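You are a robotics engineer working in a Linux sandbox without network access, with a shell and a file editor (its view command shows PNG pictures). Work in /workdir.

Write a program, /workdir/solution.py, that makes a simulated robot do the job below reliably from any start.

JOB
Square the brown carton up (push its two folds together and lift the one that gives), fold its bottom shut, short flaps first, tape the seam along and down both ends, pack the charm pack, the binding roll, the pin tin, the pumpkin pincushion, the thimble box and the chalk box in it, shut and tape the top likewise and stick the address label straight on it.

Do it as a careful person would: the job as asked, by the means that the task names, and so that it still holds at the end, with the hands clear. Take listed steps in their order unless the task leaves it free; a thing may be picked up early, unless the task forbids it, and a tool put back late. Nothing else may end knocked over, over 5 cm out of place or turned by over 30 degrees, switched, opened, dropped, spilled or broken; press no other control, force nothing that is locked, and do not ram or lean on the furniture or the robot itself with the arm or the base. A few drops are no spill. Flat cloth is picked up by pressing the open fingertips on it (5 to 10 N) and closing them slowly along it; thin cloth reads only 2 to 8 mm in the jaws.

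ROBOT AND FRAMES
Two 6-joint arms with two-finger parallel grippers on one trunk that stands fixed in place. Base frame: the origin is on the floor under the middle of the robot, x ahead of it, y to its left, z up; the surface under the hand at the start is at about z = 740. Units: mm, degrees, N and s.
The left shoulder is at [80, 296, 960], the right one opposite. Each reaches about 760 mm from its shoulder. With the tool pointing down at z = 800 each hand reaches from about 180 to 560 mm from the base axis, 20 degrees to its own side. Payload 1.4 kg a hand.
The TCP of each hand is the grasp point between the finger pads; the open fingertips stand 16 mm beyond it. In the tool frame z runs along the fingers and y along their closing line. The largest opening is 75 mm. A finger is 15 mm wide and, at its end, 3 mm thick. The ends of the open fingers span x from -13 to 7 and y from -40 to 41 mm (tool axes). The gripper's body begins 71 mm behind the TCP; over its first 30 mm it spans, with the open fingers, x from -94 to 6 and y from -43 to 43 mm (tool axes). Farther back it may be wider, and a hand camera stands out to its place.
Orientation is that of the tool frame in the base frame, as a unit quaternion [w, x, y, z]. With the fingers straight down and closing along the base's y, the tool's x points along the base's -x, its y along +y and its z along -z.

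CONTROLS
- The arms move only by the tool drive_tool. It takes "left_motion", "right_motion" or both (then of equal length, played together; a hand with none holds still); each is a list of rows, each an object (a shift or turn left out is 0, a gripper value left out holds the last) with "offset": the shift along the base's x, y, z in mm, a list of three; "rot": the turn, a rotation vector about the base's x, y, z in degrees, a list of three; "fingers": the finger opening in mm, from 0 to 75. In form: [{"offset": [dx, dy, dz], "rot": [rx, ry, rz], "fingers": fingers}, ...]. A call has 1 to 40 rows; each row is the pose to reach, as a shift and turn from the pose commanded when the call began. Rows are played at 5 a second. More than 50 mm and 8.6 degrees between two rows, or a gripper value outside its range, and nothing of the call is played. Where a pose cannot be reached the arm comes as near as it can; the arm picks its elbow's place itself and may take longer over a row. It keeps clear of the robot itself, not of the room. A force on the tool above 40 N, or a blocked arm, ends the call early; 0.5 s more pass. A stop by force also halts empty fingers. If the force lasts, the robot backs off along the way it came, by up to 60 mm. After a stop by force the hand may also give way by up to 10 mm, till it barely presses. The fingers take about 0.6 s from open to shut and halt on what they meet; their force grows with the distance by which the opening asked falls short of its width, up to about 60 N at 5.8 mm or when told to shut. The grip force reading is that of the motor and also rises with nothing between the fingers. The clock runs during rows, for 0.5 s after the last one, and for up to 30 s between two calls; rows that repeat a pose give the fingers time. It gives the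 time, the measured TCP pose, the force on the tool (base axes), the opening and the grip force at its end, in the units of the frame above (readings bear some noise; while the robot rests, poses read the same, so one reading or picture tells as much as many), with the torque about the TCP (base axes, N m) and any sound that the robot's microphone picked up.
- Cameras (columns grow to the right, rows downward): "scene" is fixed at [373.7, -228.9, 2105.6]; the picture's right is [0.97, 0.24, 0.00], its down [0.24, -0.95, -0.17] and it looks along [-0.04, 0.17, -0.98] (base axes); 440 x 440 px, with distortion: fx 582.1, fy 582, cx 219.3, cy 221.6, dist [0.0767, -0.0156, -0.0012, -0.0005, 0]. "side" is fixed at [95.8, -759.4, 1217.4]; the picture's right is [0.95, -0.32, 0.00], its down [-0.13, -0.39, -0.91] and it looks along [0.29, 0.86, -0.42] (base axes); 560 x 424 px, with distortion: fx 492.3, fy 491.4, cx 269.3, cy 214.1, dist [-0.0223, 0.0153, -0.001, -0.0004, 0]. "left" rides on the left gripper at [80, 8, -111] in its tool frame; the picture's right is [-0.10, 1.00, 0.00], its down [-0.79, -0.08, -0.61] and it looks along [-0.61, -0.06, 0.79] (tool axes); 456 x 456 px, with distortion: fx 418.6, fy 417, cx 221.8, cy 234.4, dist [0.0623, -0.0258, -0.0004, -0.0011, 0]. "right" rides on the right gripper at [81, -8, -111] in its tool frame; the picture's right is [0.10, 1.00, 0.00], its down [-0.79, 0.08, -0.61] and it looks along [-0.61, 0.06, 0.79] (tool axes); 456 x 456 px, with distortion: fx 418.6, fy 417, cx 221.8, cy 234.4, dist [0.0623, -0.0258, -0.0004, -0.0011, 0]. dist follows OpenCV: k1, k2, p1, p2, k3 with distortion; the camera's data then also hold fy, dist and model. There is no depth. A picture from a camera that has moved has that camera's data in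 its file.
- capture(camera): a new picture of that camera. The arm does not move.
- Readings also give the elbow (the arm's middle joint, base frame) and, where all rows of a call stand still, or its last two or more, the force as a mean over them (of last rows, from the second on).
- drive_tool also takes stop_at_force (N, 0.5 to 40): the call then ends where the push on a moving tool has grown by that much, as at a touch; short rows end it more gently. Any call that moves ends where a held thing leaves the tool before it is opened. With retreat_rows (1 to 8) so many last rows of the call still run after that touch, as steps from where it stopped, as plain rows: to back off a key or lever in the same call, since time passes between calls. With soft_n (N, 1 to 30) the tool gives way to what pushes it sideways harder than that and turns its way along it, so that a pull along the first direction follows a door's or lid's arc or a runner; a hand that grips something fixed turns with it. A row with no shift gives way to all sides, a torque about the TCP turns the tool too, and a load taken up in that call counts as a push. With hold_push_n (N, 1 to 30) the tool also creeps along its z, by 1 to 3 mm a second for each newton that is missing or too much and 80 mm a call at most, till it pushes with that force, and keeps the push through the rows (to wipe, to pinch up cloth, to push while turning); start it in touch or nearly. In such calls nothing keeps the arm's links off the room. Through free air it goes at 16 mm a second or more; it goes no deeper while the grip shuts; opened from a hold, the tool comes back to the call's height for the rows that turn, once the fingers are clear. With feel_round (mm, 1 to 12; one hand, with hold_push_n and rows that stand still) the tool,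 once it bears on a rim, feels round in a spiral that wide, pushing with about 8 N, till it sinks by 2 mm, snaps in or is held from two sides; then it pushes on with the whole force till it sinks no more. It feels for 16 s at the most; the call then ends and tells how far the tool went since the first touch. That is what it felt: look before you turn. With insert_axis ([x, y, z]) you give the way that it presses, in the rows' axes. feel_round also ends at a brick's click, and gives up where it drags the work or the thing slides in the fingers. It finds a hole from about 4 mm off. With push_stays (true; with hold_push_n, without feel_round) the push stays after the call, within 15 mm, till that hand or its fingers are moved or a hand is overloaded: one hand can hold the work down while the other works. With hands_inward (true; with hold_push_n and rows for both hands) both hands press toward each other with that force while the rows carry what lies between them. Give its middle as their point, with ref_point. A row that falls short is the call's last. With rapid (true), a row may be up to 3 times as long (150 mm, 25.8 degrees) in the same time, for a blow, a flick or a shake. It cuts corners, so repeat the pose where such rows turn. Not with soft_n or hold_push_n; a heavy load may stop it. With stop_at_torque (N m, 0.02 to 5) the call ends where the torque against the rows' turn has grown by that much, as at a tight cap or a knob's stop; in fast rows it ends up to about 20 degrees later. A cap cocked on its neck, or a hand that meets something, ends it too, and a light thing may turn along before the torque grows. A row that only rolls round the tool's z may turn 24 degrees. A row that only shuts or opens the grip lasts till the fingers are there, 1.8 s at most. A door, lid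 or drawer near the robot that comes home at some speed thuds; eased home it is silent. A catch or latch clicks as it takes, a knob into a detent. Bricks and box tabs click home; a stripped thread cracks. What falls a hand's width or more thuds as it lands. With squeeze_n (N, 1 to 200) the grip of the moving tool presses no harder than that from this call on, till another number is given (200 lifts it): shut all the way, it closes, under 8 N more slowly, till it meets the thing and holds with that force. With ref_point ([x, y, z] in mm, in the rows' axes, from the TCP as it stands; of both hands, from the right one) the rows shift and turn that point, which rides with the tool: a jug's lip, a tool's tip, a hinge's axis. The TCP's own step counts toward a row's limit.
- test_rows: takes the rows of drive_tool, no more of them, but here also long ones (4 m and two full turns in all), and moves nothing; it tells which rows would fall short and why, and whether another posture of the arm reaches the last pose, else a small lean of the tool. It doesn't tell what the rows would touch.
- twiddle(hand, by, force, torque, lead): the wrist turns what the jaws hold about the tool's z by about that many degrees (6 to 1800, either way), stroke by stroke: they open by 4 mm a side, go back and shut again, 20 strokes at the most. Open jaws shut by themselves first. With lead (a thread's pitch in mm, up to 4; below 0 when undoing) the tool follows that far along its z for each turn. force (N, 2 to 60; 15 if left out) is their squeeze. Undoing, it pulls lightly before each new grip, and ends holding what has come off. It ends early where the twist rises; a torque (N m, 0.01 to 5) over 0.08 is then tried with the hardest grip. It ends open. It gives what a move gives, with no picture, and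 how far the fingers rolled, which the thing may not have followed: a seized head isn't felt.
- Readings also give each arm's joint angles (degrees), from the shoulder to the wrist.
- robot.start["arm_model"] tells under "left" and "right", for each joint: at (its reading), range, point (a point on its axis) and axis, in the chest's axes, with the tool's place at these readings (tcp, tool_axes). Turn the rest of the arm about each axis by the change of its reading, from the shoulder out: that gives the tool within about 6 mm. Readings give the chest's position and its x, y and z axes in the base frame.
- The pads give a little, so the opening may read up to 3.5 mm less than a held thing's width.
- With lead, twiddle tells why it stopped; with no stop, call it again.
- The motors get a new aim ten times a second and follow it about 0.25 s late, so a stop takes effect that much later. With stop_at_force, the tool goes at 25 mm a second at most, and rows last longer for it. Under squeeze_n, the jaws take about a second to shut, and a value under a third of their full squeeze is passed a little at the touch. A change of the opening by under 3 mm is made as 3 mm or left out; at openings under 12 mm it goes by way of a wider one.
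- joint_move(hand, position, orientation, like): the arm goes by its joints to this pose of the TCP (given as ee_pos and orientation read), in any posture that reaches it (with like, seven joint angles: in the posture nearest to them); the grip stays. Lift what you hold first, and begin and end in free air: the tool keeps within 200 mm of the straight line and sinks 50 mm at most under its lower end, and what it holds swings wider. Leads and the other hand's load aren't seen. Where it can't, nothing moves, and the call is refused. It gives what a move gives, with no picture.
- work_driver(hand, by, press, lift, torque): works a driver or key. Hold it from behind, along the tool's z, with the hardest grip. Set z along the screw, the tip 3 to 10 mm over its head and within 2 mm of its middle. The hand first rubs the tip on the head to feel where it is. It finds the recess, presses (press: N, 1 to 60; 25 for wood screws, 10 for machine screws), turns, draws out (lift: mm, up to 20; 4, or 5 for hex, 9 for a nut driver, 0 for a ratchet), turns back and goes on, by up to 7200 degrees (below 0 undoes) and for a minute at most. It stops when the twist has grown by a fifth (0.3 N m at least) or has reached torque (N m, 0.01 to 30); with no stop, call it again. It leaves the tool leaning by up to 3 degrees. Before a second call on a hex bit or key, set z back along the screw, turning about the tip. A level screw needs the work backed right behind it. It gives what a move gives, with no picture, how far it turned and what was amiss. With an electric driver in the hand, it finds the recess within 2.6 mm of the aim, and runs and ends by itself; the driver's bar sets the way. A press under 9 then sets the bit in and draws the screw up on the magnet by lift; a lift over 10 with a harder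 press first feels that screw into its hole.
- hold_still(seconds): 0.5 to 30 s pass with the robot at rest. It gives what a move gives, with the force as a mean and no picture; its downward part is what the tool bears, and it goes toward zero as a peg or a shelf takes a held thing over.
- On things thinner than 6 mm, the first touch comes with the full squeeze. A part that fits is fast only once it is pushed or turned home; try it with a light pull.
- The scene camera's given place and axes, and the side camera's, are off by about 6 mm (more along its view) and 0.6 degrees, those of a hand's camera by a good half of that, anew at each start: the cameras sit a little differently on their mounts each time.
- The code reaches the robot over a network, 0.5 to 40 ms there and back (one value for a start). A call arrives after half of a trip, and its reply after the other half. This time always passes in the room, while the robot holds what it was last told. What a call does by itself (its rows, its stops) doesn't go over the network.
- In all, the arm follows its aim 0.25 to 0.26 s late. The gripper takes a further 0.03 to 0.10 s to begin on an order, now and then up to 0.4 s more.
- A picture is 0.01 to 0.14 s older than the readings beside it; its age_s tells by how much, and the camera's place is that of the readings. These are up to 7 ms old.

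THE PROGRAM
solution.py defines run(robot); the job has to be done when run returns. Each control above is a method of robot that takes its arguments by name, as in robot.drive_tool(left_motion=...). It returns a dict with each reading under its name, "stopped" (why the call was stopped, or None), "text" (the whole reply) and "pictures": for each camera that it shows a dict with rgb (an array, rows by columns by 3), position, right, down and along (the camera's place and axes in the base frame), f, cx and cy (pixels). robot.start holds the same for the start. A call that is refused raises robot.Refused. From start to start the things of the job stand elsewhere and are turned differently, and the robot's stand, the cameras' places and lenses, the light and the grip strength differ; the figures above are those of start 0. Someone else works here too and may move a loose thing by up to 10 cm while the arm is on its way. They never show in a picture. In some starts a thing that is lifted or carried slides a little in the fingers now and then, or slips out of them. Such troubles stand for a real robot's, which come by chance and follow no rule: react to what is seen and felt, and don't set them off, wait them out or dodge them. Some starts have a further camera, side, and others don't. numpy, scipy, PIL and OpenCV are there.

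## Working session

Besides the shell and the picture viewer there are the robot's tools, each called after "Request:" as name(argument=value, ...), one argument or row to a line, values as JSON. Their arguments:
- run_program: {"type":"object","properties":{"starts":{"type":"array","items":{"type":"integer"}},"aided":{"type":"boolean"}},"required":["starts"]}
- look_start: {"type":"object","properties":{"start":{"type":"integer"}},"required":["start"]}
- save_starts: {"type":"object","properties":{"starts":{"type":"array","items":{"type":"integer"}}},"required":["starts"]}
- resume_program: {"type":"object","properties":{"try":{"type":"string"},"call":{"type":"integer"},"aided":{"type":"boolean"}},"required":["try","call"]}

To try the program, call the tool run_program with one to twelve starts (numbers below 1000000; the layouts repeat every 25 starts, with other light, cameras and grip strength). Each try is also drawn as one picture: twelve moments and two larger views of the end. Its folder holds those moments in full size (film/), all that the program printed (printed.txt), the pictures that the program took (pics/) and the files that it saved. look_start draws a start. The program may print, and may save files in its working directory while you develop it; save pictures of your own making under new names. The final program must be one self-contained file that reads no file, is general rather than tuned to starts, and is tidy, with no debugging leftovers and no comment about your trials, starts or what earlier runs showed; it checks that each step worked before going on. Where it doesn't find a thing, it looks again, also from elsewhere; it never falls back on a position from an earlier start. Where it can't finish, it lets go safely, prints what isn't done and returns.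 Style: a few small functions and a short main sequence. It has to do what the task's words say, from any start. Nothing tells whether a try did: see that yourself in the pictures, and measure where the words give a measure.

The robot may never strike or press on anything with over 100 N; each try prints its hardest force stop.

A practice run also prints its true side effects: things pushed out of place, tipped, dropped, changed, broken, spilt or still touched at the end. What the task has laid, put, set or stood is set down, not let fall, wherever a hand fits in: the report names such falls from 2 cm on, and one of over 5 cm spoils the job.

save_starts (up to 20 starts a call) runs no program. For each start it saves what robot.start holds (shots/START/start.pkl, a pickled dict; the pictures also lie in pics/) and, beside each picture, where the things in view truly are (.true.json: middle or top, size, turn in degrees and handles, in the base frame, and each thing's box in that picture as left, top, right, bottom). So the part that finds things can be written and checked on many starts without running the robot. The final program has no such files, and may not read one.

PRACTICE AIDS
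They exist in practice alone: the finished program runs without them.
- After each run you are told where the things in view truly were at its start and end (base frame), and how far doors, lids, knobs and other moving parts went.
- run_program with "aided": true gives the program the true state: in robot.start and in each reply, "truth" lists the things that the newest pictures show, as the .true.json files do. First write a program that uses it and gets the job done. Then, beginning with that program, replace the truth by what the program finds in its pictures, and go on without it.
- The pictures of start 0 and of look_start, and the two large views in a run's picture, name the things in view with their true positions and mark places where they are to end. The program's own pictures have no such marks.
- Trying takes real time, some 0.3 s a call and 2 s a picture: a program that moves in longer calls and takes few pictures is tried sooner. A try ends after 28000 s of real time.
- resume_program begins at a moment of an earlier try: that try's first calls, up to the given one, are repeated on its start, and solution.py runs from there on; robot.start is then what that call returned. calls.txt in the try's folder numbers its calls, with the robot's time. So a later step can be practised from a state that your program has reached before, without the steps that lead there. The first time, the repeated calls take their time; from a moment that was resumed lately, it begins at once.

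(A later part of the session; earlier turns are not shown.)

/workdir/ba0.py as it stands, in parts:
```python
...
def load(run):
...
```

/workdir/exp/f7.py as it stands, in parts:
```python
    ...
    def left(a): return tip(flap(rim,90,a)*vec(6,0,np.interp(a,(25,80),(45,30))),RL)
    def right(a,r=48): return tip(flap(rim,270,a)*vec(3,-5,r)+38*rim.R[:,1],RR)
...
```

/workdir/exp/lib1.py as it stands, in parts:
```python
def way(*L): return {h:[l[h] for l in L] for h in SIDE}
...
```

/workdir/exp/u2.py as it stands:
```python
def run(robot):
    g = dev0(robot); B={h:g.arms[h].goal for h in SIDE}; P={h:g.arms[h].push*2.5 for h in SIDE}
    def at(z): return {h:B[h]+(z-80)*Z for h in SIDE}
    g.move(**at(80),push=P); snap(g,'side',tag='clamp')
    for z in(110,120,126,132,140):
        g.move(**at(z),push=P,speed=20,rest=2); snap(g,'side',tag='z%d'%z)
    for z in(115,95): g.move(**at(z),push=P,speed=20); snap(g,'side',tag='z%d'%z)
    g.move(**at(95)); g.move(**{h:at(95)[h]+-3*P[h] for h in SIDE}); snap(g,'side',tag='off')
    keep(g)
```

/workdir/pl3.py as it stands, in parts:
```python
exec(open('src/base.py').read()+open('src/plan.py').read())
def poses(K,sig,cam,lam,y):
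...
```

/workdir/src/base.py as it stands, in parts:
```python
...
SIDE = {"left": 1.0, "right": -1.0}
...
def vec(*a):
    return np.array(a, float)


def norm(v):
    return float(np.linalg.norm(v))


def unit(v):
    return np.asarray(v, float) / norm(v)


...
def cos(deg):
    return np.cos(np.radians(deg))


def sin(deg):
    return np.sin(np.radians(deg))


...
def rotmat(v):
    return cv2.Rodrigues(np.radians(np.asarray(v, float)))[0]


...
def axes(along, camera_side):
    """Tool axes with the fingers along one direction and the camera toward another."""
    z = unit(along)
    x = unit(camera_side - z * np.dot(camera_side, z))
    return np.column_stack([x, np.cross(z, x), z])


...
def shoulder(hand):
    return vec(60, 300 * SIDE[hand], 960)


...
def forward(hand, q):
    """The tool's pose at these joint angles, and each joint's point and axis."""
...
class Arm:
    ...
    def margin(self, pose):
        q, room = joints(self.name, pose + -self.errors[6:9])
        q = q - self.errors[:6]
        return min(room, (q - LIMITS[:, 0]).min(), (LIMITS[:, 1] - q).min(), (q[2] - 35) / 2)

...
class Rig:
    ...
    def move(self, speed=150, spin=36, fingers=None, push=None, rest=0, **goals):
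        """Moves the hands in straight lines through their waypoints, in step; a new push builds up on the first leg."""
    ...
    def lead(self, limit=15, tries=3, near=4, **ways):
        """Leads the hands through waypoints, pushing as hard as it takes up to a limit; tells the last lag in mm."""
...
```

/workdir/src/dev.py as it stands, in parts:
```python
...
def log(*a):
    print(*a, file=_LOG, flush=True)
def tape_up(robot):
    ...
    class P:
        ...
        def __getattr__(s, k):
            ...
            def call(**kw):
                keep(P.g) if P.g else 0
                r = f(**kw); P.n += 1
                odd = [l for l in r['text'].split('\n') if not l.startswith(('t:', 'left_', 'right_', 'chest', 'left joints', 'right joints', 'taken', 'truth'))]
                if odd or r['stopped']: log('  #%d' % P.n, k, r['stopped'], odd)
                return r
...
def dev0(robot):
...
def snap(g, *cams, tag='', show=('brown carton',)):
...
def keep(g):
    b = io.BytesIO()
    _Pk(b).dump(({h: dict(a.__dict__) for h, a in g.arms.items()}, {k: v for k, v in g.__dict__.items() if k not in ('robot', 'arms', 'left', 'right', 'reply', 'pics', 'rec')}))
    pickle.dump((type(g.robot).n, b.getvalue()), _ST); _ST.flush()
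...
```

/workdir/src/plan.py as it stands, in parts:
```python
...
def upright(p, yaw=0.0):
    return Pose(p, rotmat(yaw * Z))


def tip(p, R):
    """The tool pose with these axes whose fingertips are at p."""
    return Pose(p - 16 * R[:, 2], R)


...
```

Request:
resume_program(
  try="045_start0",
  call=233,
  aided=true,
)

```text
start 0: the program crashed; ended at 450 s after 0 calls; force stops 0; side effects: order carton right is still touched; order carton left is still touched; picture: runs/047_start0/film.png
truly, at the start (base frame, mm): brown carton middle [348.0, -25.0, 742.0], turned -90.0 degrees; charm pack middle [253.0, 155.0, 752.0], turned -90.0 degrees; brown carton inside top [303.0, -25.0, 813.0], turned -90.0 degrees; binding roll middle [266.0, 282.0, 759.0], turned 173.0 degrees; pin tin middle [343.0, 155.0, 750.0], turned -90.0 degrees; pumpkin pincushion middle [458.0, 222.0, 756.0], turned -61.0 degrees; thimble box middle [541.0, 300.0, 756.0], turned -100.0 degrees; chalk box middle [433.0, 312.0, 750.0], turned -172.0 degrees; address label middle [531.0, 205.0, 815.0], turned -90.0 degrees; brown carton left bottom flap middle [266.0, 5.0, 748.0], turned to 0.0 degrees (shut 90.0, open 0.0); brown carton front bottom flap middle [262.0, -25.0, 742.0], turned to 0.0 degrees (shut 90.0, open 0.0); brown carton left wall middle [348.0, 5.0, 748.0], turned to 2.0 degrees (shut 90.0, open 0.0); brown carton back bottom flap middle [262.0, -165.0, 751.0], turned to 0.0 degrees (shut 90.0, open 0.0); brown carton left top flap middle [430.0, 5.0, 748.0], turned to 0.0 degrees (shut 90.0, open 0.0); brown carton back wall middle [348.0, -165.0, 751.0], turned to 178.0 degrees (shut 90.0, open 0.0); brown carton front top flap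 middle [434.0, -25.0, 742.0], turned to 0.0 degrees (shut 90.0, open 0.0)
truly, at the end (base frame, mm): brown carton middle [296.0, -112.0, 862.0], turned -68.0 degrees; charm pack middle [253.0, 161.0, 752.0], turned -90.0 degrees; brown carton inside top [362.0, -85.0, 906.0], turned -68.0 degrees; binding roll middle [266.0, 282.0, 759.0], turned 173.0 degrees; pumpkin pincushion middle [458.0, 222.0, 756.0], turned -61.0 degrees; thimble box middle [541.0, 300.0, 756.0], turned -100.0 degrees; chalk box middle [433.0, 312.0, 750.0], turned -172.0 degrees; address label middle [531.0, 205.0, 815.0], turned -90.0 degrees; brown carton left wall middle [325.0, 10.0, 861.0], turned to 89.6 degrees (shut 90.0, open 0.0); brown carton right wall middle [401.0, -179.0, 862.0], turned to 89.6 degrees (shut 90.0, open 0.0); brown carton left top flap middle [325.0, 9.0, 779.0], turned to 1.2 degrees (shut 90.0, open 0.0); brown carton right top flap middle [401.0, -180.0, 780.0], turned to -0.0 degrees (shut 90.0, open 0.0); brown carton left bottom flap middle [338.0, -23.0, 908.0], turned to 90.0 degrees (shut 90.0, open 0.0); brown carton right bottom flap middle [387.0, -146.0, 909.0], turned to 90.0 degrees (shut 90.0, open 0.0); brown carton front top flap middle [296.0, -112.0, 776.0], turned to -0.1 degrees (shut 90.0, open 0.0); brown carton back wall middle [429.0, -58.0, 862.0], turned to 90.4 degrees (shut 90.0, open 0.0)
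truly, parts that move: brown carton left bottom flap turns from 90 (shut) to 0 (open) degrees: 0 at the start, 0 to 90 on the way, 90 at the end; brown carton front bottom flap turns from 90 (shut) to 0 (open) degrees: 0 at the start, 0 to 0 on the way, 0 at the end; brown carton left wall turns from 90 (shut) to 0 (open) degrees: 2 at the start, 2 to 89.6 on the way, 89.6 at the end; brown carton back bottom flap turns from 90 (shut) to 0 (open) degrees: 0 at the start, 0 to 0 on the way, 0 at the end; brown carton left top flap turns from 90 (shut) to 0 (open) degrees: 0 at the start, 0 to 1.2 on the way, 1.2 at the end; brown carton back wall turns from 90 (shut) to 0 (open) degrees: 178 at the start, 90.4 to 178 on the way, 90.4 at the end; brown carton front top flap turns from 90 (shut) to 0 (open) degrees: 0 at the start, -0.1 to 0 on the way, -0.1 at the end; brown carton right wall turns from 90 (shut) to 0 (open) degrees: 89.6 at the start, 89.6 to 89.6 on the way, 89.6 at the end
Traceback (most recent call last):
  File "solution.py", line 566
    return [K*hold(-20,lam,8),K*hold(25,lam,10),tilted(K,lam/2,f0)*hold(27,lam/2,23),tilted(K,lam,f0)*hold(28),tilted(K,lam,f0+15*Z)*hold(28),
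           ^
SyntaxError: '[' was never closed
```

```bash
cd /workdir; ./lg | cut -c1-170; ./crop '*side' 170 80 280 280 .95 5 1
```

```text
runs/047_start0/cat: runs/047_start0//log.txt: No such file or directory
Traceback (most recent call last):
  File "/workdir/./crop", line 11, in <module>
    cv2.imwrite('v/a.png',np.vstack([np.hstack(o[i:i+c]) for i in range(0,len(o),c)]))
                          ~~~~~~~~~^^^^^^^^^^^^^^^^^^^^^^^^^^^^^^^^^^^^^^^^^^^^^^^^^^
ValueError: need at least one array to concatenate
```

View /workdir/v/a.png

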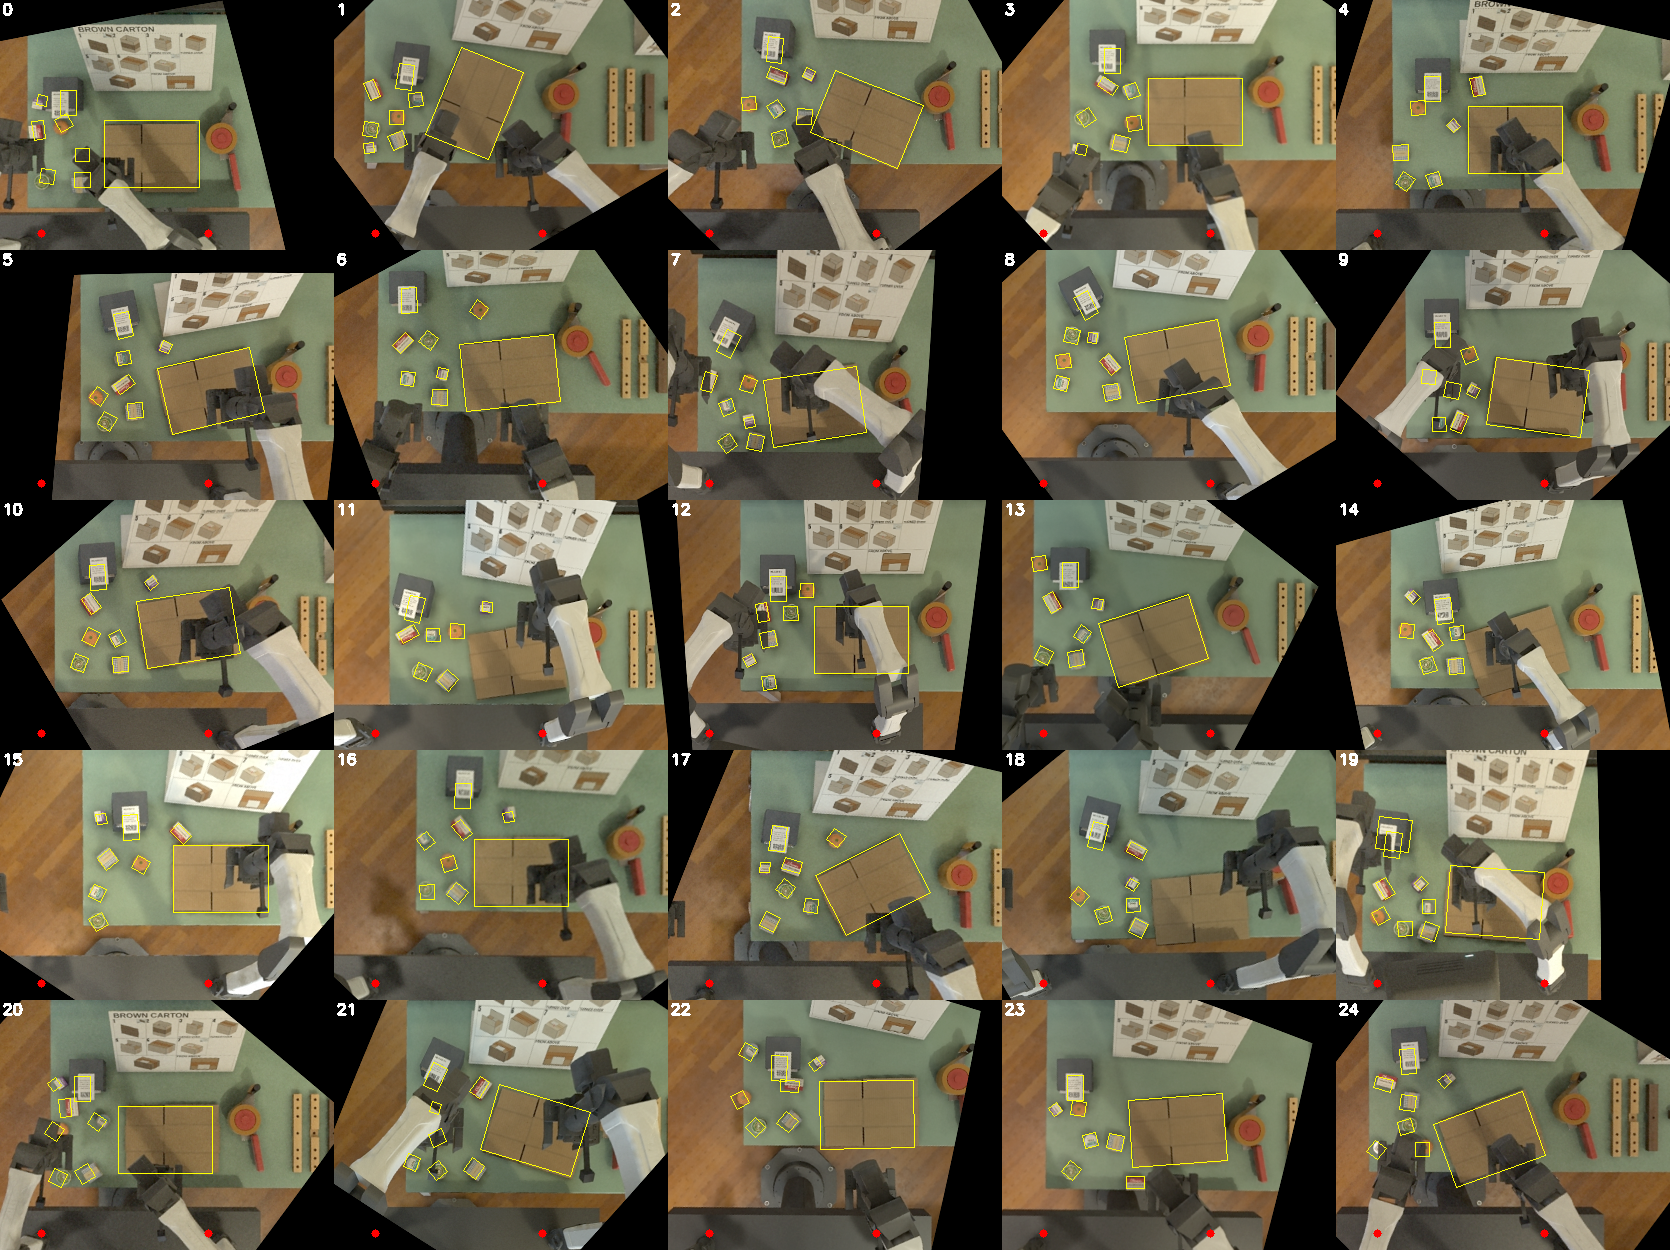

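```bash
cd /workdir; head -n -6 exp/lib1.py > /tmp/l && cp /tmp/l exp/lib1.py; tail -3 exp/lib1.py; ./mk exp/lib1.py exp/u3.py @045:233
```

```text
def gun_at(rim,s,z,th,x=0):
    R=rim.R@np.column_stack([(0,sin(th),-cos(th)),(0,-cos(th),-sin(th)),(-1,0,0)])
    return Pose(rim*vec(x,s,z)-R@ROLLER,R)*REV
runs/045_start0
```

Request:
resume_program(
  try="045_start0",
  call=233,
  aided=true,
)

```text
start 0: the program crashed; ended at 474 s after 18 calls; force stops 0; side effects: none; picture: runs/048_start0/film.png
truly, at the start (base frame, mm): brown carton middle [348.0, -25.0, 742.0], turned -90.0 degrees; charm pack middle [253.0, 155.0, 752.0], turned -90.0 degrees; brown carton inside top [303.0, -25.0, 813.0], turned -90.0 degrees; binding roll middle [266.0, 282.0, 759.0], turned 173.0 degrees; pin tin middle [343.0, 155.0, 750.0], turned -90.0 degrees; pumpkin pincushion middle [458.0, 222.0, 756.0], turned -61.0 degrees; thimble box middle [541.0, 300.0, 756.0], turned -100.0 degrees; chalk box middle [433.0, 312.0, 750.0], turned -172.0 degrees; address label middle [531.0, 205.0, 815.0], turned -90.0 degrees; brown carton left bottom flap middle [266.0, 5.0, 748.0], turned to 0.0 degrees (shut 90.0, open 0.0); brown carton front bottom flap middle [262.0, -25.0, 742.0], turned to 0.0 degrees (shut 90.0, open 0.0); brown carton left wall middle [348.0, 5.0, 748.0], turned to 2.0 degrees (shut 90.0, open 0.0); brown carton back bottom flap middle [262.0, -165.0, 751.0], turned to 0.0 degrees (shut 90.0, open 0.0); brown carton left top flap middle [430.0, 5.0, 748.0], turned to 0.0 degrees (shut 90.0, open 0.0); brown carton back wall middle [348.0, -165.0, 751.0], turned to 178.0 degrees (shut 90.0, open 0.0); brown carton front top flap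 middle [434.0, -25.0, 742.0], turned to 0.0 degrees (shut 90.0, open 0.0)
truly, at the end (base frame, mm): brown carton middle [352.0, -87.0, 885.0], turned -70.0 degrees; charm pack middle [253.0, 161.0, 752.0], turned -90.0 degrees; binding roll middle [266.0, 282.0, 759.0], turned 173.0 degrees; pin tin middle [343.0, 155.0, 750.0], turned -90.0 degrees; pumpkin pincushion middle [458.0, 222.0, 756.0], turned -61.0 degrees; thimble box middle [541.0, 300.0, 756.0], turned -100.0 degrees; chalk box middle [433.0, 312.0, 750.0], turned -172.0 degrees; address label middle [531.0, 205.0, 815.0], turned -90.0 degrees; brown carton right wall middle [387.0, -183.0, 813.0], turned to 89.6 degrees (shut 90.0, open 0.0); brown carton right bottom flap middle [419.0, -133.0, 813.0], turned to 89.9 degrees (shut 90.0, open 0.0); brown carton right top flap middle [310.0, -211.0, 814.0], turned to -0.0 degrees (shut 90.0, open 0.0); brown carton front bottom flap middle [400.0, -70.0, 850.0], turned to 90.2 degrees (shut 90.0, open 0.0); red tape gun middle [425.0, -395.0, 770.0], turned 62.0 degrees; brown carton front top flap middle [271.0, -117.0, 885.0], turned to 0.1 degrees (shut 90.0, open 0.0); brown carton back bottom flap middle [400.0, -70.0, 777.0], turned to 90.0 degrees (shut 90.0, open 0.0); brown carton back wall middle [353.0, -88.0, 742.0], turned to 90.4 degrees (shut 90.0, open 0.0)
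truly, parts that move: brown carton left bottom flap turns from 90 (shut) to 0 (open) degrees: 0 at the start, 0 to 90 on the way, 89.9 at the end; brown carton front bottom flap turns from 90 (shut) to 0 (open) degrees: 0 at the start, 0 to 90.3 on the way, 90.2 at the end; brown carton left wall turns from 90 (shut) to 0 (open) degrees: 2 at the start, 2 to 89.6 on the way, 89.6 at the end; brown carton back bottom flap turns from 90 (shut) to 0 (open) degrees: 0 at the start, 0 to 90 on the way, 90 at the end; brown carton left top flap turns from 90 (shut) to 0 (open) degrees: 0 at the start, 0 to 1.2 on the way, 1.2 at the end; brown carton back wall turns from 90 (shut) to 0 (open) degrees: 178 at the start, 90.4 to 178 on the way, 90.4 at the end; brown carton front top flap turns from 90 (shut) to 0 (open) degrees: 0 at the start, -0.1 to 0.1 on the way, 0.1 at the end; brown carton right wall turns from 90 (shut) to 0 (open) degrees: 89.6 at the start, 89.6 to 89.6 on the way, 89.6 at the end
Traceback (most recent call last):
  File "solution.py", line 581, in run
    travel(g,'right',P[0]+30*Z,50)
    ~~~~~~^^^^^^^^^^^^^^^^^^^^^^^^
  File "solution.py", line 414, in travel
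    raise Failed(f"the {hand} hand cannot get to {np.round(goal.p)}")
<run_path>.Failed: the right hand cannot get to [ 212. -130.  939.]
```

```bash
cd /workdir; ./lg | cut -c1-170; ./crop '*side' 170 80 280 280 .95 5 1
```

```text
runs/048_start0/
#237 clamp l [274 7 841] e[2 0 0] F[-2 8 -2] w0 | r [350 -215 843] e[-2 2 3] F[2 -5 0] w0 carton[ 296 -111  861] y-68 t90 FB=90
#239 z130 l [289 14 874] e[1 1 -4] F[-2 5 -1] w0 | r [364 -209 877] e[-3 2 -2] F[2 -6 -1] w0 carton[ 319 -101  899] y-68 t107 LB=89 RB=89
#241 z152 l [307 20 896] e[1 0 -4] F[-3 7 0] w0 | r [383 -201 899] e[-2 2 -1] F[4 -6 -2] w0 carton[347 -90 921] y-68 t123
#243 z166 l [332 18 923] e[11 -8 9] F[0 1 -1] w1 | r [382 -180 922] e[-18 18 8] F[-1 1 0] w0 carton[352 -88 885] y-70 t180 BB=90
#245 z140 l [334 16 903] e[14 -10 15] F[0 0 1] w1 | r [381 -179 901] e[-18 18 12] F[0 0 0] w0 
#247 z122 l [336 12 901] e[16 -14 30] F[-1 2 4] w1 | r [382 -175 898] e[-18 22 28] F[0 -1 4] w0 carton[353 -88 885] y-70 t180
#250 off l [304 62 869] e[-1 -1 -2] F[1 -2 -1] w1 | r [414 -233 874] e[0 2 3] F[-1 1 -1] w0 carton[352 -87 885] y-70 t180
(30, -30, -1) -7.389852570426029
```

View /workdir/v/a.png

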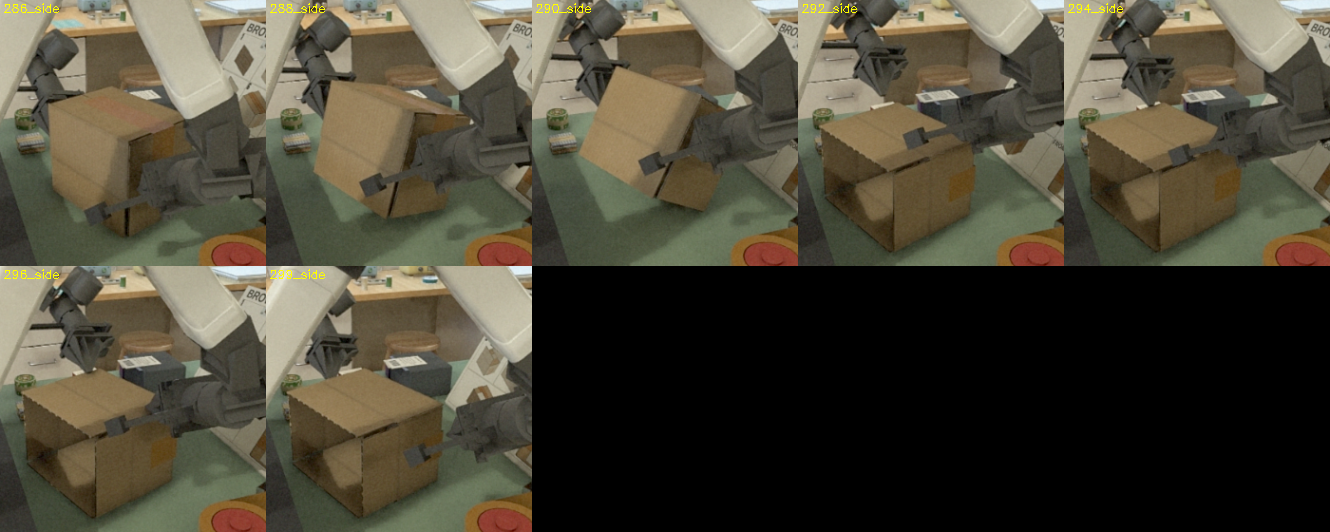

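```bash
cd /workdir
cat > exp/u4.py <<'E'
def run(robot):
    g = dev0(robot); rim=upright((363,-86,912),22); T=rim.R[:,1]; RR=g.right.goal.R
    def spot(h,out,z,x): return rim*vec(x,SIDE[h]*(103+out),z-172)
    def at(out,z,a,x=-4):
        RL=rim.R@rotmat((8+20*abs(sin(a)))*X)@rotmat(a*Y)@axes(-Y,-Z)
        return dict(left=tip(spot('left',out,z,x),RL),right=tip(spot('right',out,z,x+5),RR))
    log([round(g.left.margin(at(3,z,a)['left'])) for z,a in((86,-100),(180,-100),(180,-50),(180,0),(180,50),(180,100),(86,100))])
    g.move(**{h:g.arms[h].goal for h in SIDE}); g.move(**{h:g.arms[h].goal+SIDE[h]*15*T for h in SIDE})
    g.move(**at(15,86,-100)); g.lead(**way(at(8,86,-100)),near=2); g.move(**at(3,86,-100),speed=30)
    P={h:-SIDE[h]*12*T for h in SIDE}
    g.move(**at(3,86,-100),push=P); snap(g,'side',tag='clamp')
    g.move(**at(3,170,-100),push=P,speed=50)
    for a in(-60,-20,20,60,100):
        g.move(**way(at(3,170,a-20),at(3,170,a)),push=P,spin=25); snap(g,'side',tag='a%d'%a)
    for z in(120,84): g.move(**at(3,z,100),push=P,speed=30); snap(g,'side',tag='z%d'%z)
    g.move(**at(3,84,100)); g.move(**at(30,84,100)); snap(g,'side',tag='off')
    keep(g)
E
./mk exp/lib1.py exp/u4.py @045:233
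```

```text
runs/045_start0
```

Request:
resume_program(
  try="045_start0",
  call=233,
  aided=true,
)

```text
start 0: the program ran to its end; ended at 491 s after 41 calls; force stops 0; side effects: none; picture: runs/049_start0/film.png
truly, at the start (base frame, mm): brown carton middle [348.0, -25.0, 742.0], turned -90.0 degrees; charm pack middle [253.0, 155.0, 752.0], turned -90.0 degrees; brown carton inside top [303.0, -25.0, 813.0], turned -90.0 degrees; binding roll middle [266.0, 282.0, 759.0], turned 173.0 degrees; pin tin middle [343.0, 155.0, 750.0], turned -90.0 degrees; pumpkin pincushion middle [458.0, 222.0, 756.0], turned -61.0 degrees; thimble box middle [541.0, 300.0, 756.0], turned -100.0 degrees; chalk box middle [433.0, 312.0, 750.0], turned -172.0 degrees; address label middle [531.0, 205.0, 815.0], turned -90.0 degrees; brown carton left bottom flap middle [266.0, 5.0, 748.0], turned to 0.0 degrees (shut 90.0, open 0.0); brown carton front bottom flap middle [262.0, -25.0, 742.0], turned to 0.0 degrees (shut 90.0, open 0.0); brown carton left wall middle [348.0, 5.0, 748.0], turned to 2.0 degrees (shut 90.0, open 0.0); brown carton back bottom flap middle [262.0, -165.0, 751.0], turned to 0.0 degrees (shut 90.0, open 0.0); brown carton left top flap middle [430.0, 5.0, 748.0], turned to 0.0 degrees (shut 90.0, open 0.0); brown carton back wall middle [348.0, -165.0, 751.0], turned to 178.0 degrees (shut 90.0, open 0.0); brown carton front top flap middle [434.0, -25.0, 742.0], turned to 0.0 degrees (shut 90.0, open 0.0)
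truly, at the end (base frame, mm): brown carton middle [319.0, -105.0, 861.0], turned -64.0 degrees; charm pack middle [243.0, 162.0, 752.0], turned -98.0 degrees; brown carton inside top [384.0, -74.0, 906.0], turned -64.0 degrees; binding roll middle [266.0, 282.0, 759.0], turned 173.0 degrees; pumpkin pincushion middle [458.0, 222.0, 756.0], turned -61.0 degrees; thimble box middle [541.0, 300.0, 756.0], turned -100.0 degrees; chalk box middle [433.0, 312.0, 750.0], turned -172.0 degrees; address label middle [531.0, 205.0, 815.0], turned -90.0 degrees; brown carton left wall middle [340.0, 18.0, 861.0], turned to 89.6 degrees (shut 90.0, open 0.0); brown carton right wall middle [428.0, -166.0, 861.0], turned to 89.6 degrees (shut 90.0, open 0.0); brown carton left top flap middle [340.0, 17.0, 779.0], turned to 1.2 degrees (shut 90.0, open 0.0); brown carton right top flap middle [428.0, -166.0, 779.0], turned to -0.0 degrees (shut 90.0, open 0.0); brown carton left bottom flap middle [355.0, -15.0, 908.0], turned to 89.9 degrees (shut 90.0, open 0.0); brown carton right bottom flap middle [413.0, -134.0, 908.0], turned to 89.9 degrees (shut 90.0, open 0.0); brown carton front top flap middle [319.0, -105.0, 775.0], turned to -0.1 degrees (shut 90.0, open 0.0); red tape gun middle [425.0, -395.0, 770.0], turned 62.0 degrees
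truly, parts that move: brown carton left bottom flap turns from 90 (shut) to 0 (open) degrees: 0 at the start, 0 to 90 on the way, 89.9 at the end; brown carton front bottom flap turns from 90 (shut) to 0 (open) degrees: 0 at the start, 0 to 90.3 on the way, 90.2 at the end; brown carton left wall turns from 90 (shut) to 0 (open) degrees: 2 at the start, 2 to 89.6 on the way, 89.6 at the end; brown carton back bottom flap turns from 90 (shut) to 0 (open) degrees: 0 at the start, 0 to 90 on the way, 90 at the end; brown carton left top flap turns from 90 (shut) to 0 (open) degrees: 0 at the start, 0 to 1.2 on the way, 1.2 at the end; brown carton back wall turns from 90 (shut) to 0 (open) degrees: 178 at the start, 90.4 to 178 on the way, 90.4 at the end; brown carton front top flap turns from 90 (shut) to 0 (open) degrees: 0 at the start, -0.1 to 0 on the way, -0.1 at the end; brown carton right wall turns from 90 (shut) to 0 (open) degrees: 89.6 at the start, 89.6 to 89.6 on the way, 89.6 at the end
```

```bash
cd /workdir; ./lg | cut -c1-170; ./crop '*side' 170 50 300 300 .9 5 1
```

```text
runs/049_start0/
[7, 7, 16, 11, 24, 23, 20]
  #236 drive_tool None ["left hand out of reach, approached as far as the arm can: row 14 (row 14: the arm would meet the robot's body; short by 3.0 mm and 1.0 degrees)"]
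  #239 drive_tool None ["left hand out of reach, approached as far as the arm can: row 2 (row 2: the arm would meet the robot's body; short by 6.0 mm and 2.0 degrees)"]
  #242 drive_tool None ["left hand out of reach, approached as far as the arm can: row 2 (row 2: the arm would meet the robot's body; short by 7.0 mm and 2.0 degrees)"]
  #245 drive_tool None ["left hand out of reach, approached as far as the arm can: row 2 (row 2: the arm would meet the robot's body; short by 4.0 mm and 1.0 degrees)"]
#248 clamp l [270 30 820] e[0 0 0] F[0 0 0] w0 | r [399 -211 833] e[0 0 0] F[0 1 1] w0 carton[ 296 -112  861] y-68 t90 FB=90
  #249 drive_tool None ["left hand out of reach, approached as far as the arm can: row 16 (row 16: the arm would meet the robot's body; short by 5.0 mm and 7.0 degrees)"]
  #252 drive_tool None ["left hand out of reach, approached as far as the arm can: row 2 (row 2: the arm would meet the robot's body; short by 4.0 mm and 4.0 degrees)"]
#254 a-60 l [236 22 829] e[0 0 0] F[0 0 -2] w0 | r [386 -192 874] e[0 0 0] F[-1 0 1] w0 carton[ 291 -100  861] y-69 t90 BB=90 RB=89
  #255 drive_tool None ["left hand out of reach, approached as far as the arm can: row 2 (row 2: the arm would meet the robot's body; short by 5.0 mm and 5.0 degrees)"]
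#257 a-20 l [236 22 829] e[0 0 0] F[-1 0 -1] w0 | r [386 -192 874] e[0 -1 0] F[0 -1 1] w0 LB=89
  #258 drive_tool None ["left hand out of reach, approached as far as the arm can: row 2 (row 2: the arm would meet the robot's body; short by 7.0 mm and 5.0 degrees)"]
#260 a20 l [236 22 829] e[0 0 0] F[0 0 -1] w0 | r [386 -192 874] e[0 -1 0] F[0 0 0] w0 
#262 a60 l [313 27 911] e[-1 3 -6] F[-5 12 -2] w0 | r [400 -190 926] e[-1 8 8] F[6 -10 -1] w0 carton[ 318 -101  871] y-67 t92
#264 a100 l [313 25 913] e[-1 1 -4] F[-5 10 0] w0 | r [401 -191 926] e[-1 7 7] F[6 -10 1] w0 carton[ 317 -104  868] y-65 t90
#266 z120 l [313 23 868] e[-1 -1 1] F[-4 11 1] w0 | r [402 -192 882] e[1 5 14] F[5 -10 2] w0 carton[ 318 -104  861] y-65 t90
#268 z84 l [313 23 833] e[-2 -1 2] F[-5 10 1] w0 | r [402 -192 846] e[1 5 14] F[4 -9 2] w0 carton[ 319 -104  861] y-64 t90
#271 off l [304 48 831] e[0 -1 0] F[0 0 0] w0 | r [411 -222 833] e[0 0 1] F[1 -1 -1] w0 carton[ 319 -105  861] y-64 t90
```

View /workdir/v/a.png

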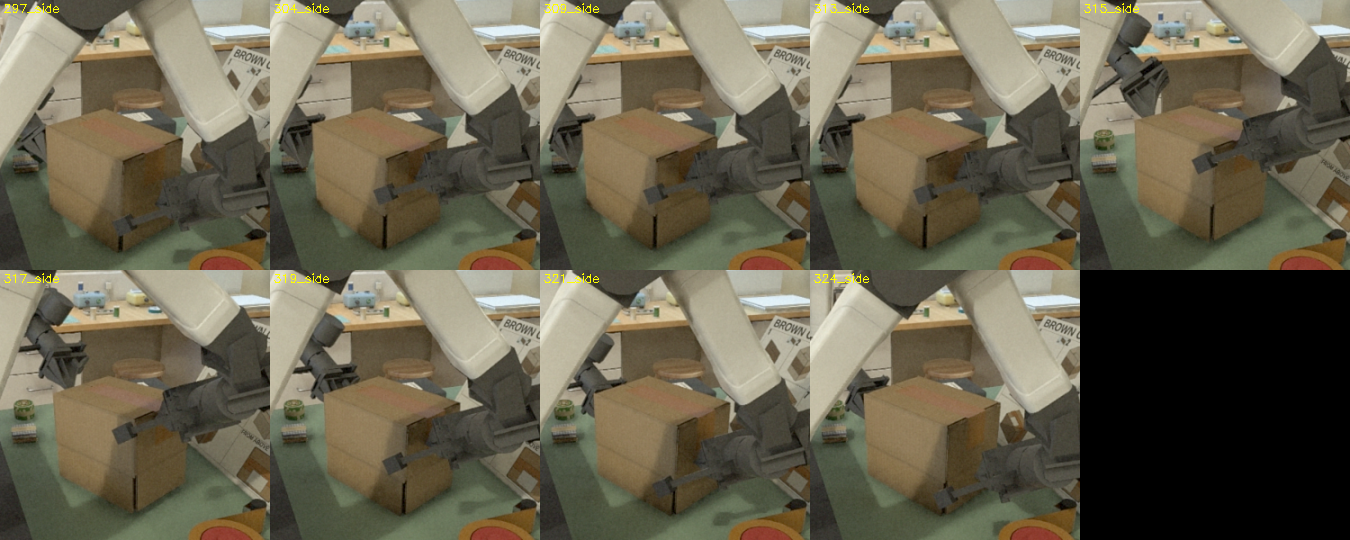

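```bash
cd /workdir; python - <<'E'
exec(open('src/base.py').read()+open('src/plan.py').read())
import pickle
for r in pickle.load(open('runs/049_start0/rec.pkl','rb'))[:2]:
    q=r['left']['read']; t,P,A=forward('left',q); print(q.round(),[(round(norm((p-shoulder('left'))[:2])),round(p[2])) for p in [*P[2:5],t*vec(88,8,-113),t*vec(-98,0,-60)]],t*vec(88,8,-113))
s=open('exp/u4.py').read()
s=s.replace("rim=upright((363,-86,912),22);","rim=upright((433,-136,912),22);")
s=s.replace("    log([round","    B={h:g.arms[h].goal for h in SIDE}; P={h:g.arms[h].push*2.5 for h in SIDE}\n    g.move(**{h:[B[h]+d for d in(0*Z,25*Z,vec(70,-50,25),vec(70,-50,0))] for h in SIDE},push=P,speed=60)\n    log([round")
open('exp/u4.py','w').write(s)
E
./mk exp/lib1.py exp/u4.py @045:233
```

```text
[ 32.  46. 162. -87.  52. 116.] [(209, 1144), (149, 899), (213, 862), (247, 922), (300, 784)] [171.65958521  79.74207788 922.20745857]
[ 39.  36. 167. -87.  60.  80.] [(174, 1175), (135, 925), (202, 894), (220, 873), (313, 851)] [108.64011254  85.01821649 873.10852501]
runs/045_start0
```

Request:
resume_program(
  try="045_start0",
  call=233,
  aided=true,
)

```text
start 0: the program ran to its end; ended at 499 s after 29 calls; force stops 1, the hardest at 50 N; side effects: none; picture: runs/050_start0/film.png
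truly, at the start (base frame, mm): brown carton middle [348.0, -25.0, 742.0], turned -90.0 degrees; charm pack middle [253.0, 155.0, 752.0], turned -90.0 degrees; brown carton inside top [303.0, -25.0, 813.0], turned -90.0 degrees; binding roll middle [266.0, 282.0, 759.0], turned 173.0 degrees; pin tin middle [343.0, 155.0, 750.0], turned -90.0 degrees; pumpkin pincushion middle [458.0, 222.0, 756.0], turned -61.0 degrees; thimble box middle [541.0, 300.0, 756.0], turned -100.0 degrees; chalk box middle [433.0, 312.0, 750.0], turned -172.0 degrees; address label middle [531.0, 205.0, 815.0], turned -90.0 degrees; brown carton left bottom flap middle [266.0, 5.0, 748.0], turned to 0.0 degrees (shut 90.0, open 0.0); brown carton front bottom flap middle [262.0, -25.0, 742.0], turned to 0.0 degrees (shut 90.0, open 0.0); brown carton left wall middle [348.0, 5.0, 748.0], turned to 2.0 degrees (shut 90.0, open 0.0); brown carton back bottom flap middle [262.0, -165.0, 751.0], turned to 0.0 degrees (shut 90.0, open 0.0); brown carton left top flap middle [430.0, 5.0, 748.0], turned to 0.0 degrees (shut 90.0, open 0.0); brown carton back wall middle [348.0, -165.0, 751.0], turned to 178.0 degrees (shut 90.0, open 0.0); brown carton front top flap middle [434.0, -25.0, 742.0], turned to 0.0 degrees (shut 90.0, open 0.0)
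truly, at the end (base frame, mm): brown carton middle [390.0, -64.0, 792.0], turned -39.0 degrees; charm pack middle [261.0, 174.0, 752.0], turned -89.0 degrees; brown carton inside top [345.0, -120.0, 748.0], turned -39.0 degrees; pin tin middle [343.0, 155.0, 750.0], turned -90.0 degrees; pumpkin pincushion middle [458.0, 222.0, 756.0], turned -61.0 degrees; thimble box middle [541.0, 300.0, 756.0], turned -100.0 degrees; chalk box middle [433.0, 312.0, 750.0], turned -172.0 degrees; address label middle [531.0, 205.0, 815.0], turned -90.0 degrees; brown carton front top flap middle [390.0, -64.0, 879.0], turned to 0.1 degrees (shut 90.0, open 0.0); brown carton right wall middle [424.0, -185.0, 792.0], turned to 89.6 degrees (shut 90.0, open 0.0); brown carton right top flap middle [424.0, -185.0, 875.0], turned to 0.0 degrees (shut 90.0, open 0.0); brown carton front bottom flap middle [367.0, -92.0, 742.0], turned to 90.2 degrees (shut 90.0, open 0.0); brown carton left wall middle [266.0, -56.0, 792.0], turned to 89.6 degrees (shut 90.0, open 0.0); brown carton left top flap middle [270.0, -60.0, 874.0], turned to 8.4 degrees (shut 90.0, open 0.0); red tape gun middle [425.0, -395.0, 770.0], turned 62.0 degrees; brown carton left bottom flap middle [294.0, -79.0, 746.0], turned to 89.9 degrees (shut 90.0, open 0.0)
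truly, parts that move: brown carton left bottom flap turns from 90 (shut) to 0 (open) degrees: 0 at the start, 0 to 90 on the way, 89.9 at the end; brown carton front bottom flap turns from 90 (shut) to 0 (open) degrees: 0 at the start, 0 to 90.2 on the way, 90.2 at the end; brown carton left wall turns from 90 (shut) to 0 (open) degrees: 2 at the start, 2 to 89.6 on the way, 89.6 at the end; brown carton back bottom flap turns from 90 (shut) to 0 (open) degrees: 0 at the start, 0 to 90 on the way, 90 at the end; brown carton left top flap turns from 90 (shut) to 0 (open) degrees: 0 at the start, 0 to 8.4 on the way, 8.4 at the end; brown carton back wall turns from 90 (shut) to 0 (open) degrees: 178 at the start, 90.4 to 178 on the way, 90.4 at the end; brown carton front top flap turns from 90 (shut) to 0 (open) degrees: 0 at the start, -0.1 to 0.1 on the way, 0.1 at the end; brown carton right wall turns from 90 (shut) to 0 (open) degrees: 89.6 at the start, 89.6 to 89.6 on the way, 89.6 at the end
```

```bash
cd /workdir; ./lg | cut -c1-170; ./crop '*side' 190 50 300 300 .9 5 1
```

```text
runs/050_start0/
[5, 5, 35, 21, 44, 38, 37]
  #237 drive_tool stopped in row 34 (left hand): the force on the tool passed its limit at 50 N (the readings are from after the stop); the commanded pose is now the meas
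  #238 joint_move None ['stops so far: 1, the hardest at 50 N']
  #239 joint_move None ['stops so far: 1, the hardest at 50 N']
  #240 drive_tool None ['stops so far: 1, the hardest at 50 N']
  #241 drive_tool None ['stops so far: 1, the hardest at 50 N']
  #242 drive_tool None ['stops so far: 1, the hardest at 50 N']
  #243 drive_tool None ['stops so far: 1, the hardest at 50 N']
#244 clamp l [387 -26 836] e[2 0 2] F[-4 10 0] w0 | r [467 -243 836] e[-5 4 2] F[4 -11 0] w0 carton[ 367 -158  861] y-70 t90 BW=90 LB=89 RB=89
  #245 drive_tool None ['stops so far: 1, the hardest at 50 N']
  #246 drive_tool None ['stops so far: 1, the hardest at 50 N']
#247 a-60 l [372 -29 905] e[-13 -3 -12] F[-4 10 -5] w0 | r [466 -241 917] e[-5 6 -1] F[4 -11 -1] w0 carton[ 466 -122  786] y-65 t46
  #248 drive_tool None ['stops so far: 1, the hardest at 50 N']
#249 a-20 l [379 -26 911] e[-5 -1 -3] F[-6 10 2] w1 | r [468 -242 917] e[-3 6 -2] F[5 -10 1] w0 carton[ 448 -126  785] y-67 t34
  #250 drive_tool None ['stops so far: 1, the hardest at 50 N']
#251 a20 l [383 -25 910] e[-1 0 -4] F[-5 10 -2] w1 | r [469 -242 917] e[-2 5 -2] F[4 -9 -1] w0 carton[ 405 -145  785] y-69 t10
  #252 drive_tool None ['stops so far: 1, the hardest at 50 N']
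#253 a60 l [388 -24 915] e[4 2 -2] F[-4 12 0] w0 | r [469 -243 917] e[-2 5 -2] F[4 -10 -1] w0 carton[ 466 -122  788] y-71 t39 BW=90
  #254 drive_tool None ['stops so far: 1, the hardest at 50 N']
#255 a100 l [392 -35 935] e[8 -9 17] F[-2 2 0] w1 | r [455 -218 928] e[-16 29 9] F[2 -1 0] w0 carton[416 -97 783] y-42 t48 LT=8
  #256 drive_tool None ['stops so far: 1, the hardest at 50 N']
#257 z120 l [402 -45 902] e[18 -19 35] F[0 0 2] w1 | r [444 -208 887] e[-27 39 18] F[-2 1 0] w0 carton[390 -64 792] y-39 t90 FB=90 LB=89 LW=89
  #258 drive_tool None ['stops so far: 1, the hardest at 50 N']
#259 z84 l [402 -46 867] e[18 -20 36] F[-1 0 2] w1 | r [442 -207 850] e[-29 40 18] F[0 1 0] w0 
  #260 drive_tool None ['stops so far: 1, the hardest at 50 N']
  #261 drive_tool None ['stops so far: 1, the hardest at 50 N']
#262 off l [374 -1 830] e[0 0 -2] F[2 -1 -2] w1 | r [482 -271 834] e[1 2 2] F[-1 1 0] w0 BB=90
```

View /workdir/v/a.png

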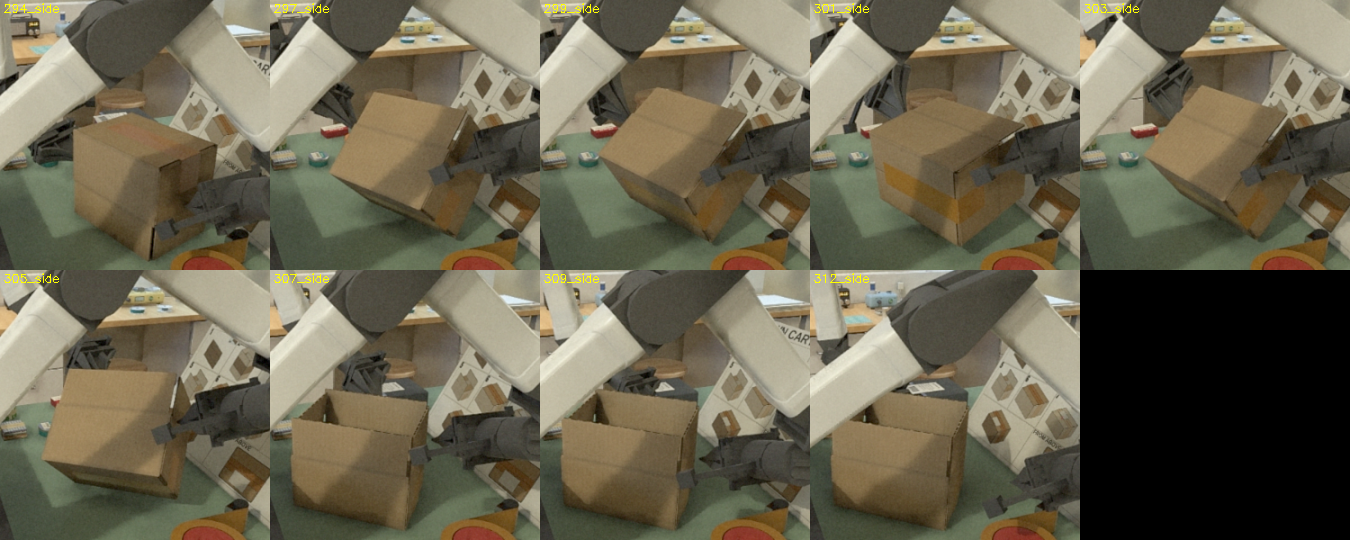

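```bash
cd /workdir
sed -i "s/'taken', 'truth'))/'taken', 'truth', 'stops so'))/" src/dev.py
cat > exp/u5.py <<'E'
def run(robot):
    g = dev0(robot); B={h:g.arms[h].goal for h in SIDE}; P={h:g.arms[h].push*8/4 for h in SIDE}
    N=vec(cos(22),sin(22),0)
    def at(x,z,out=0): return {h:B[h]+((z-80)*Z+(x+10)*N-unit(P[h])*out) for h in SIDE}
    def st(tag):
        snap(g,'side',tag=tag)
    x0,z0=-10,80
    for (x,z),R,x1,z1 in(((-36,142),179,-20,109),((-42,108),151,-60,105)):
        g.move(**at(x0,z0)); g.move(**way(at(x0,z0,10),at(x,z,10),at(x,z)),speed=50)
        g.move(**at(x,z),push=P); st('clamp')
        g.move(**at(x1,R+9),push=P,speed=25,rest=2); st('up')
        g.move(**way(at(x1+10,R-3),at(x1+30,R*.93),at(x1+53,R*.86)),push=P,speed=25); st('over')
        x0,z0=x1+53,z1
        g.move(**at(x0,z0),push=P,speed=25); st('down')
    g.move(**at(x0,z0)); g.move(**at(x0,z0,40)); st('off')
    keep(g)
E
./mk exp/lib1.py exp/u5.py @045:233
```

```text
runs/045_start0
```

Request:
resume_program(
  try="045_start0",
  call=233,
  aided=true,
)

```text
start 0: the program ran to its end; ended at 483 s after 23 calls; force stops 0; side effects: order carton front top is still touched; picture: runs/051_start0/film.png
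truly, at the start (base frame, mm): brown carton middle [348.0, -25.0, 742.0], turned -90.0 degrees; charm pack middle [253.0, 155.0, 752.0], turned -90.0 degrees; brown carton inside top [303.0, -25.0, 813.0], turned -90.0 degrees; binding roll middle [266.0, 282.0, 759.0], turned 173.0 degrees; pin tin middle [343.0, 155.0, 750.0], turned -90.0 degrees; pumpkin pincushion middle [458.0, 222.0, 756.0], turned -61.0 degrees; thimble box middle [541.0, 300.0, 756.0], turned -100.0 degrees; chalk box middle [433.0, 312.0, 750.0], turned -172.0 degrees; address label middle [531.0, 205.0, 815.0], turned -90.0 degrees; brown carton left bottom flap middle [266.0, 5.0, 748.0], turned to 0.0 degrees (shut 90.0, open 0.0); brown carton front bottom flap middle [262.0, -25.0, 742.0], turned to 0.0 degrees (shut 90.0, open 0.0); brown carton left wall middle [348.0, 5.0, 748.0], turned to 2.0 degrees (shut 90.0, open 0.0); brown carton back bottom flap middle [262.0, -165.0, 751.0], turned to 0.0 degrees (shut 90.0, open 0.0); brown carton left top flap middle [430.0, 5.0, 748.0], turned to 0.0 degrees (shut 90.0, open 0.0); brown carton back wall middle [348.0, -165.0, 751.0], turned to 178.0 degrees (shut 90.0, open 0.0); brown carton front top flap middle [434.0, -25.0, 742.0], turned to 0.0 degrees (shut 90.0, open 0.0)
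truly, at the end (base frame, mm): brown carton middle [439.0, -108.0, 905.0], turned -68.0 degrees; charm pack middle [253.0, 161.0, 752.0], turned -90.0 degrees; binding roll middle [266.0, 282.0, 759.0], turned 173.0 degrees; pin tin middle [343.0, 155.0, 750.0], turned -90.0 degrees; pumpkin pincushion middle [458.0, 222.0, 756.0], turned -61.0 degrees; thimble box middle [541.0, 300.0, 756.0], turned -100.0 degrees; chalk box middle [433.0, 312.0, 750.0], turned -172.0 degrees; address label middle [531.0, 205.0, 815.0], turned -90.0 degrees; brown carton right top flap middle [393.0, -215.0, 811.0], turned to 0.7 degrees (shut 90.0, open 0.0); brown carton left top flap middle [320.0, -31.0, 858.0], turned to -1.0 degrees (shut 90.0, open 0.0); brown carton front top flap middle [359.0, -139.0, 901.0], turned to 6.2 degrees (shut 90.0, open 0.0); brown carton right wall middle [470.0, -185.0, 811.0], turned to 89.7 degrees (shut 90.0, open 0.0); brown carton left wall middle [397.0, -1.0, 858.0], turned to 89.7 degrees (shut 90.0, open 0.0); brown carton right bottom flap middle [500.0, -136.0, 819.0], turned to 89.9 degrees (shut 90.0, open 0.0); brown carton front bottom flap middle [483.0, -82.0, 870.0], turned to 90.2 degrees (shut 90.0, open 0.0); brown carton back top flap middle [347.0, -110.0, 765.0], turned to 1.2 degrees (shut 90.0, open 0.0)
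truly, parts that move: brown carton left bottom flap turns from 90 (shut) to 0 (open) degrees: 0 at the start, 0 to 90 on the way, 89.9 at the end; brown carton front bottom flap turns from 90 (shut) to 0 (open) degrees: 0 at the start, 0 to 90.3 on the way, 90.2 at the end; brown carton left wall turns from 90 (shut) to 0 (open) degrees: 2 at the start, 2 to 89.7 on the way, 89.7 at the end; brown carton back bottom flap turns from 90 (shut) to 0 (open) degrees: 0 at the start, 0 to 90 on the way, 90 at the end; brown carton left top flap turns from 90 (shut) to 0 (open) degrees: 0 at the start, -1 to 3.7 on the way, -1 at the end; brown carton back wall turns from 90 (shut) to 0 (open) degrees: 178 at the start, 90.4 to 178 on the way, 90.4 at the end; brown carton front top flap turns from 90 (shut) to 0 (open) degrees: 0 at the start, -0.1 to 6.2 on the way, 6.2 at the end; brown carton right wall turns from 90 (shut) to 0 (open) degrees: 89.6 at the start, 89.6 to 89.7 on the way, 89.7 at the end
```

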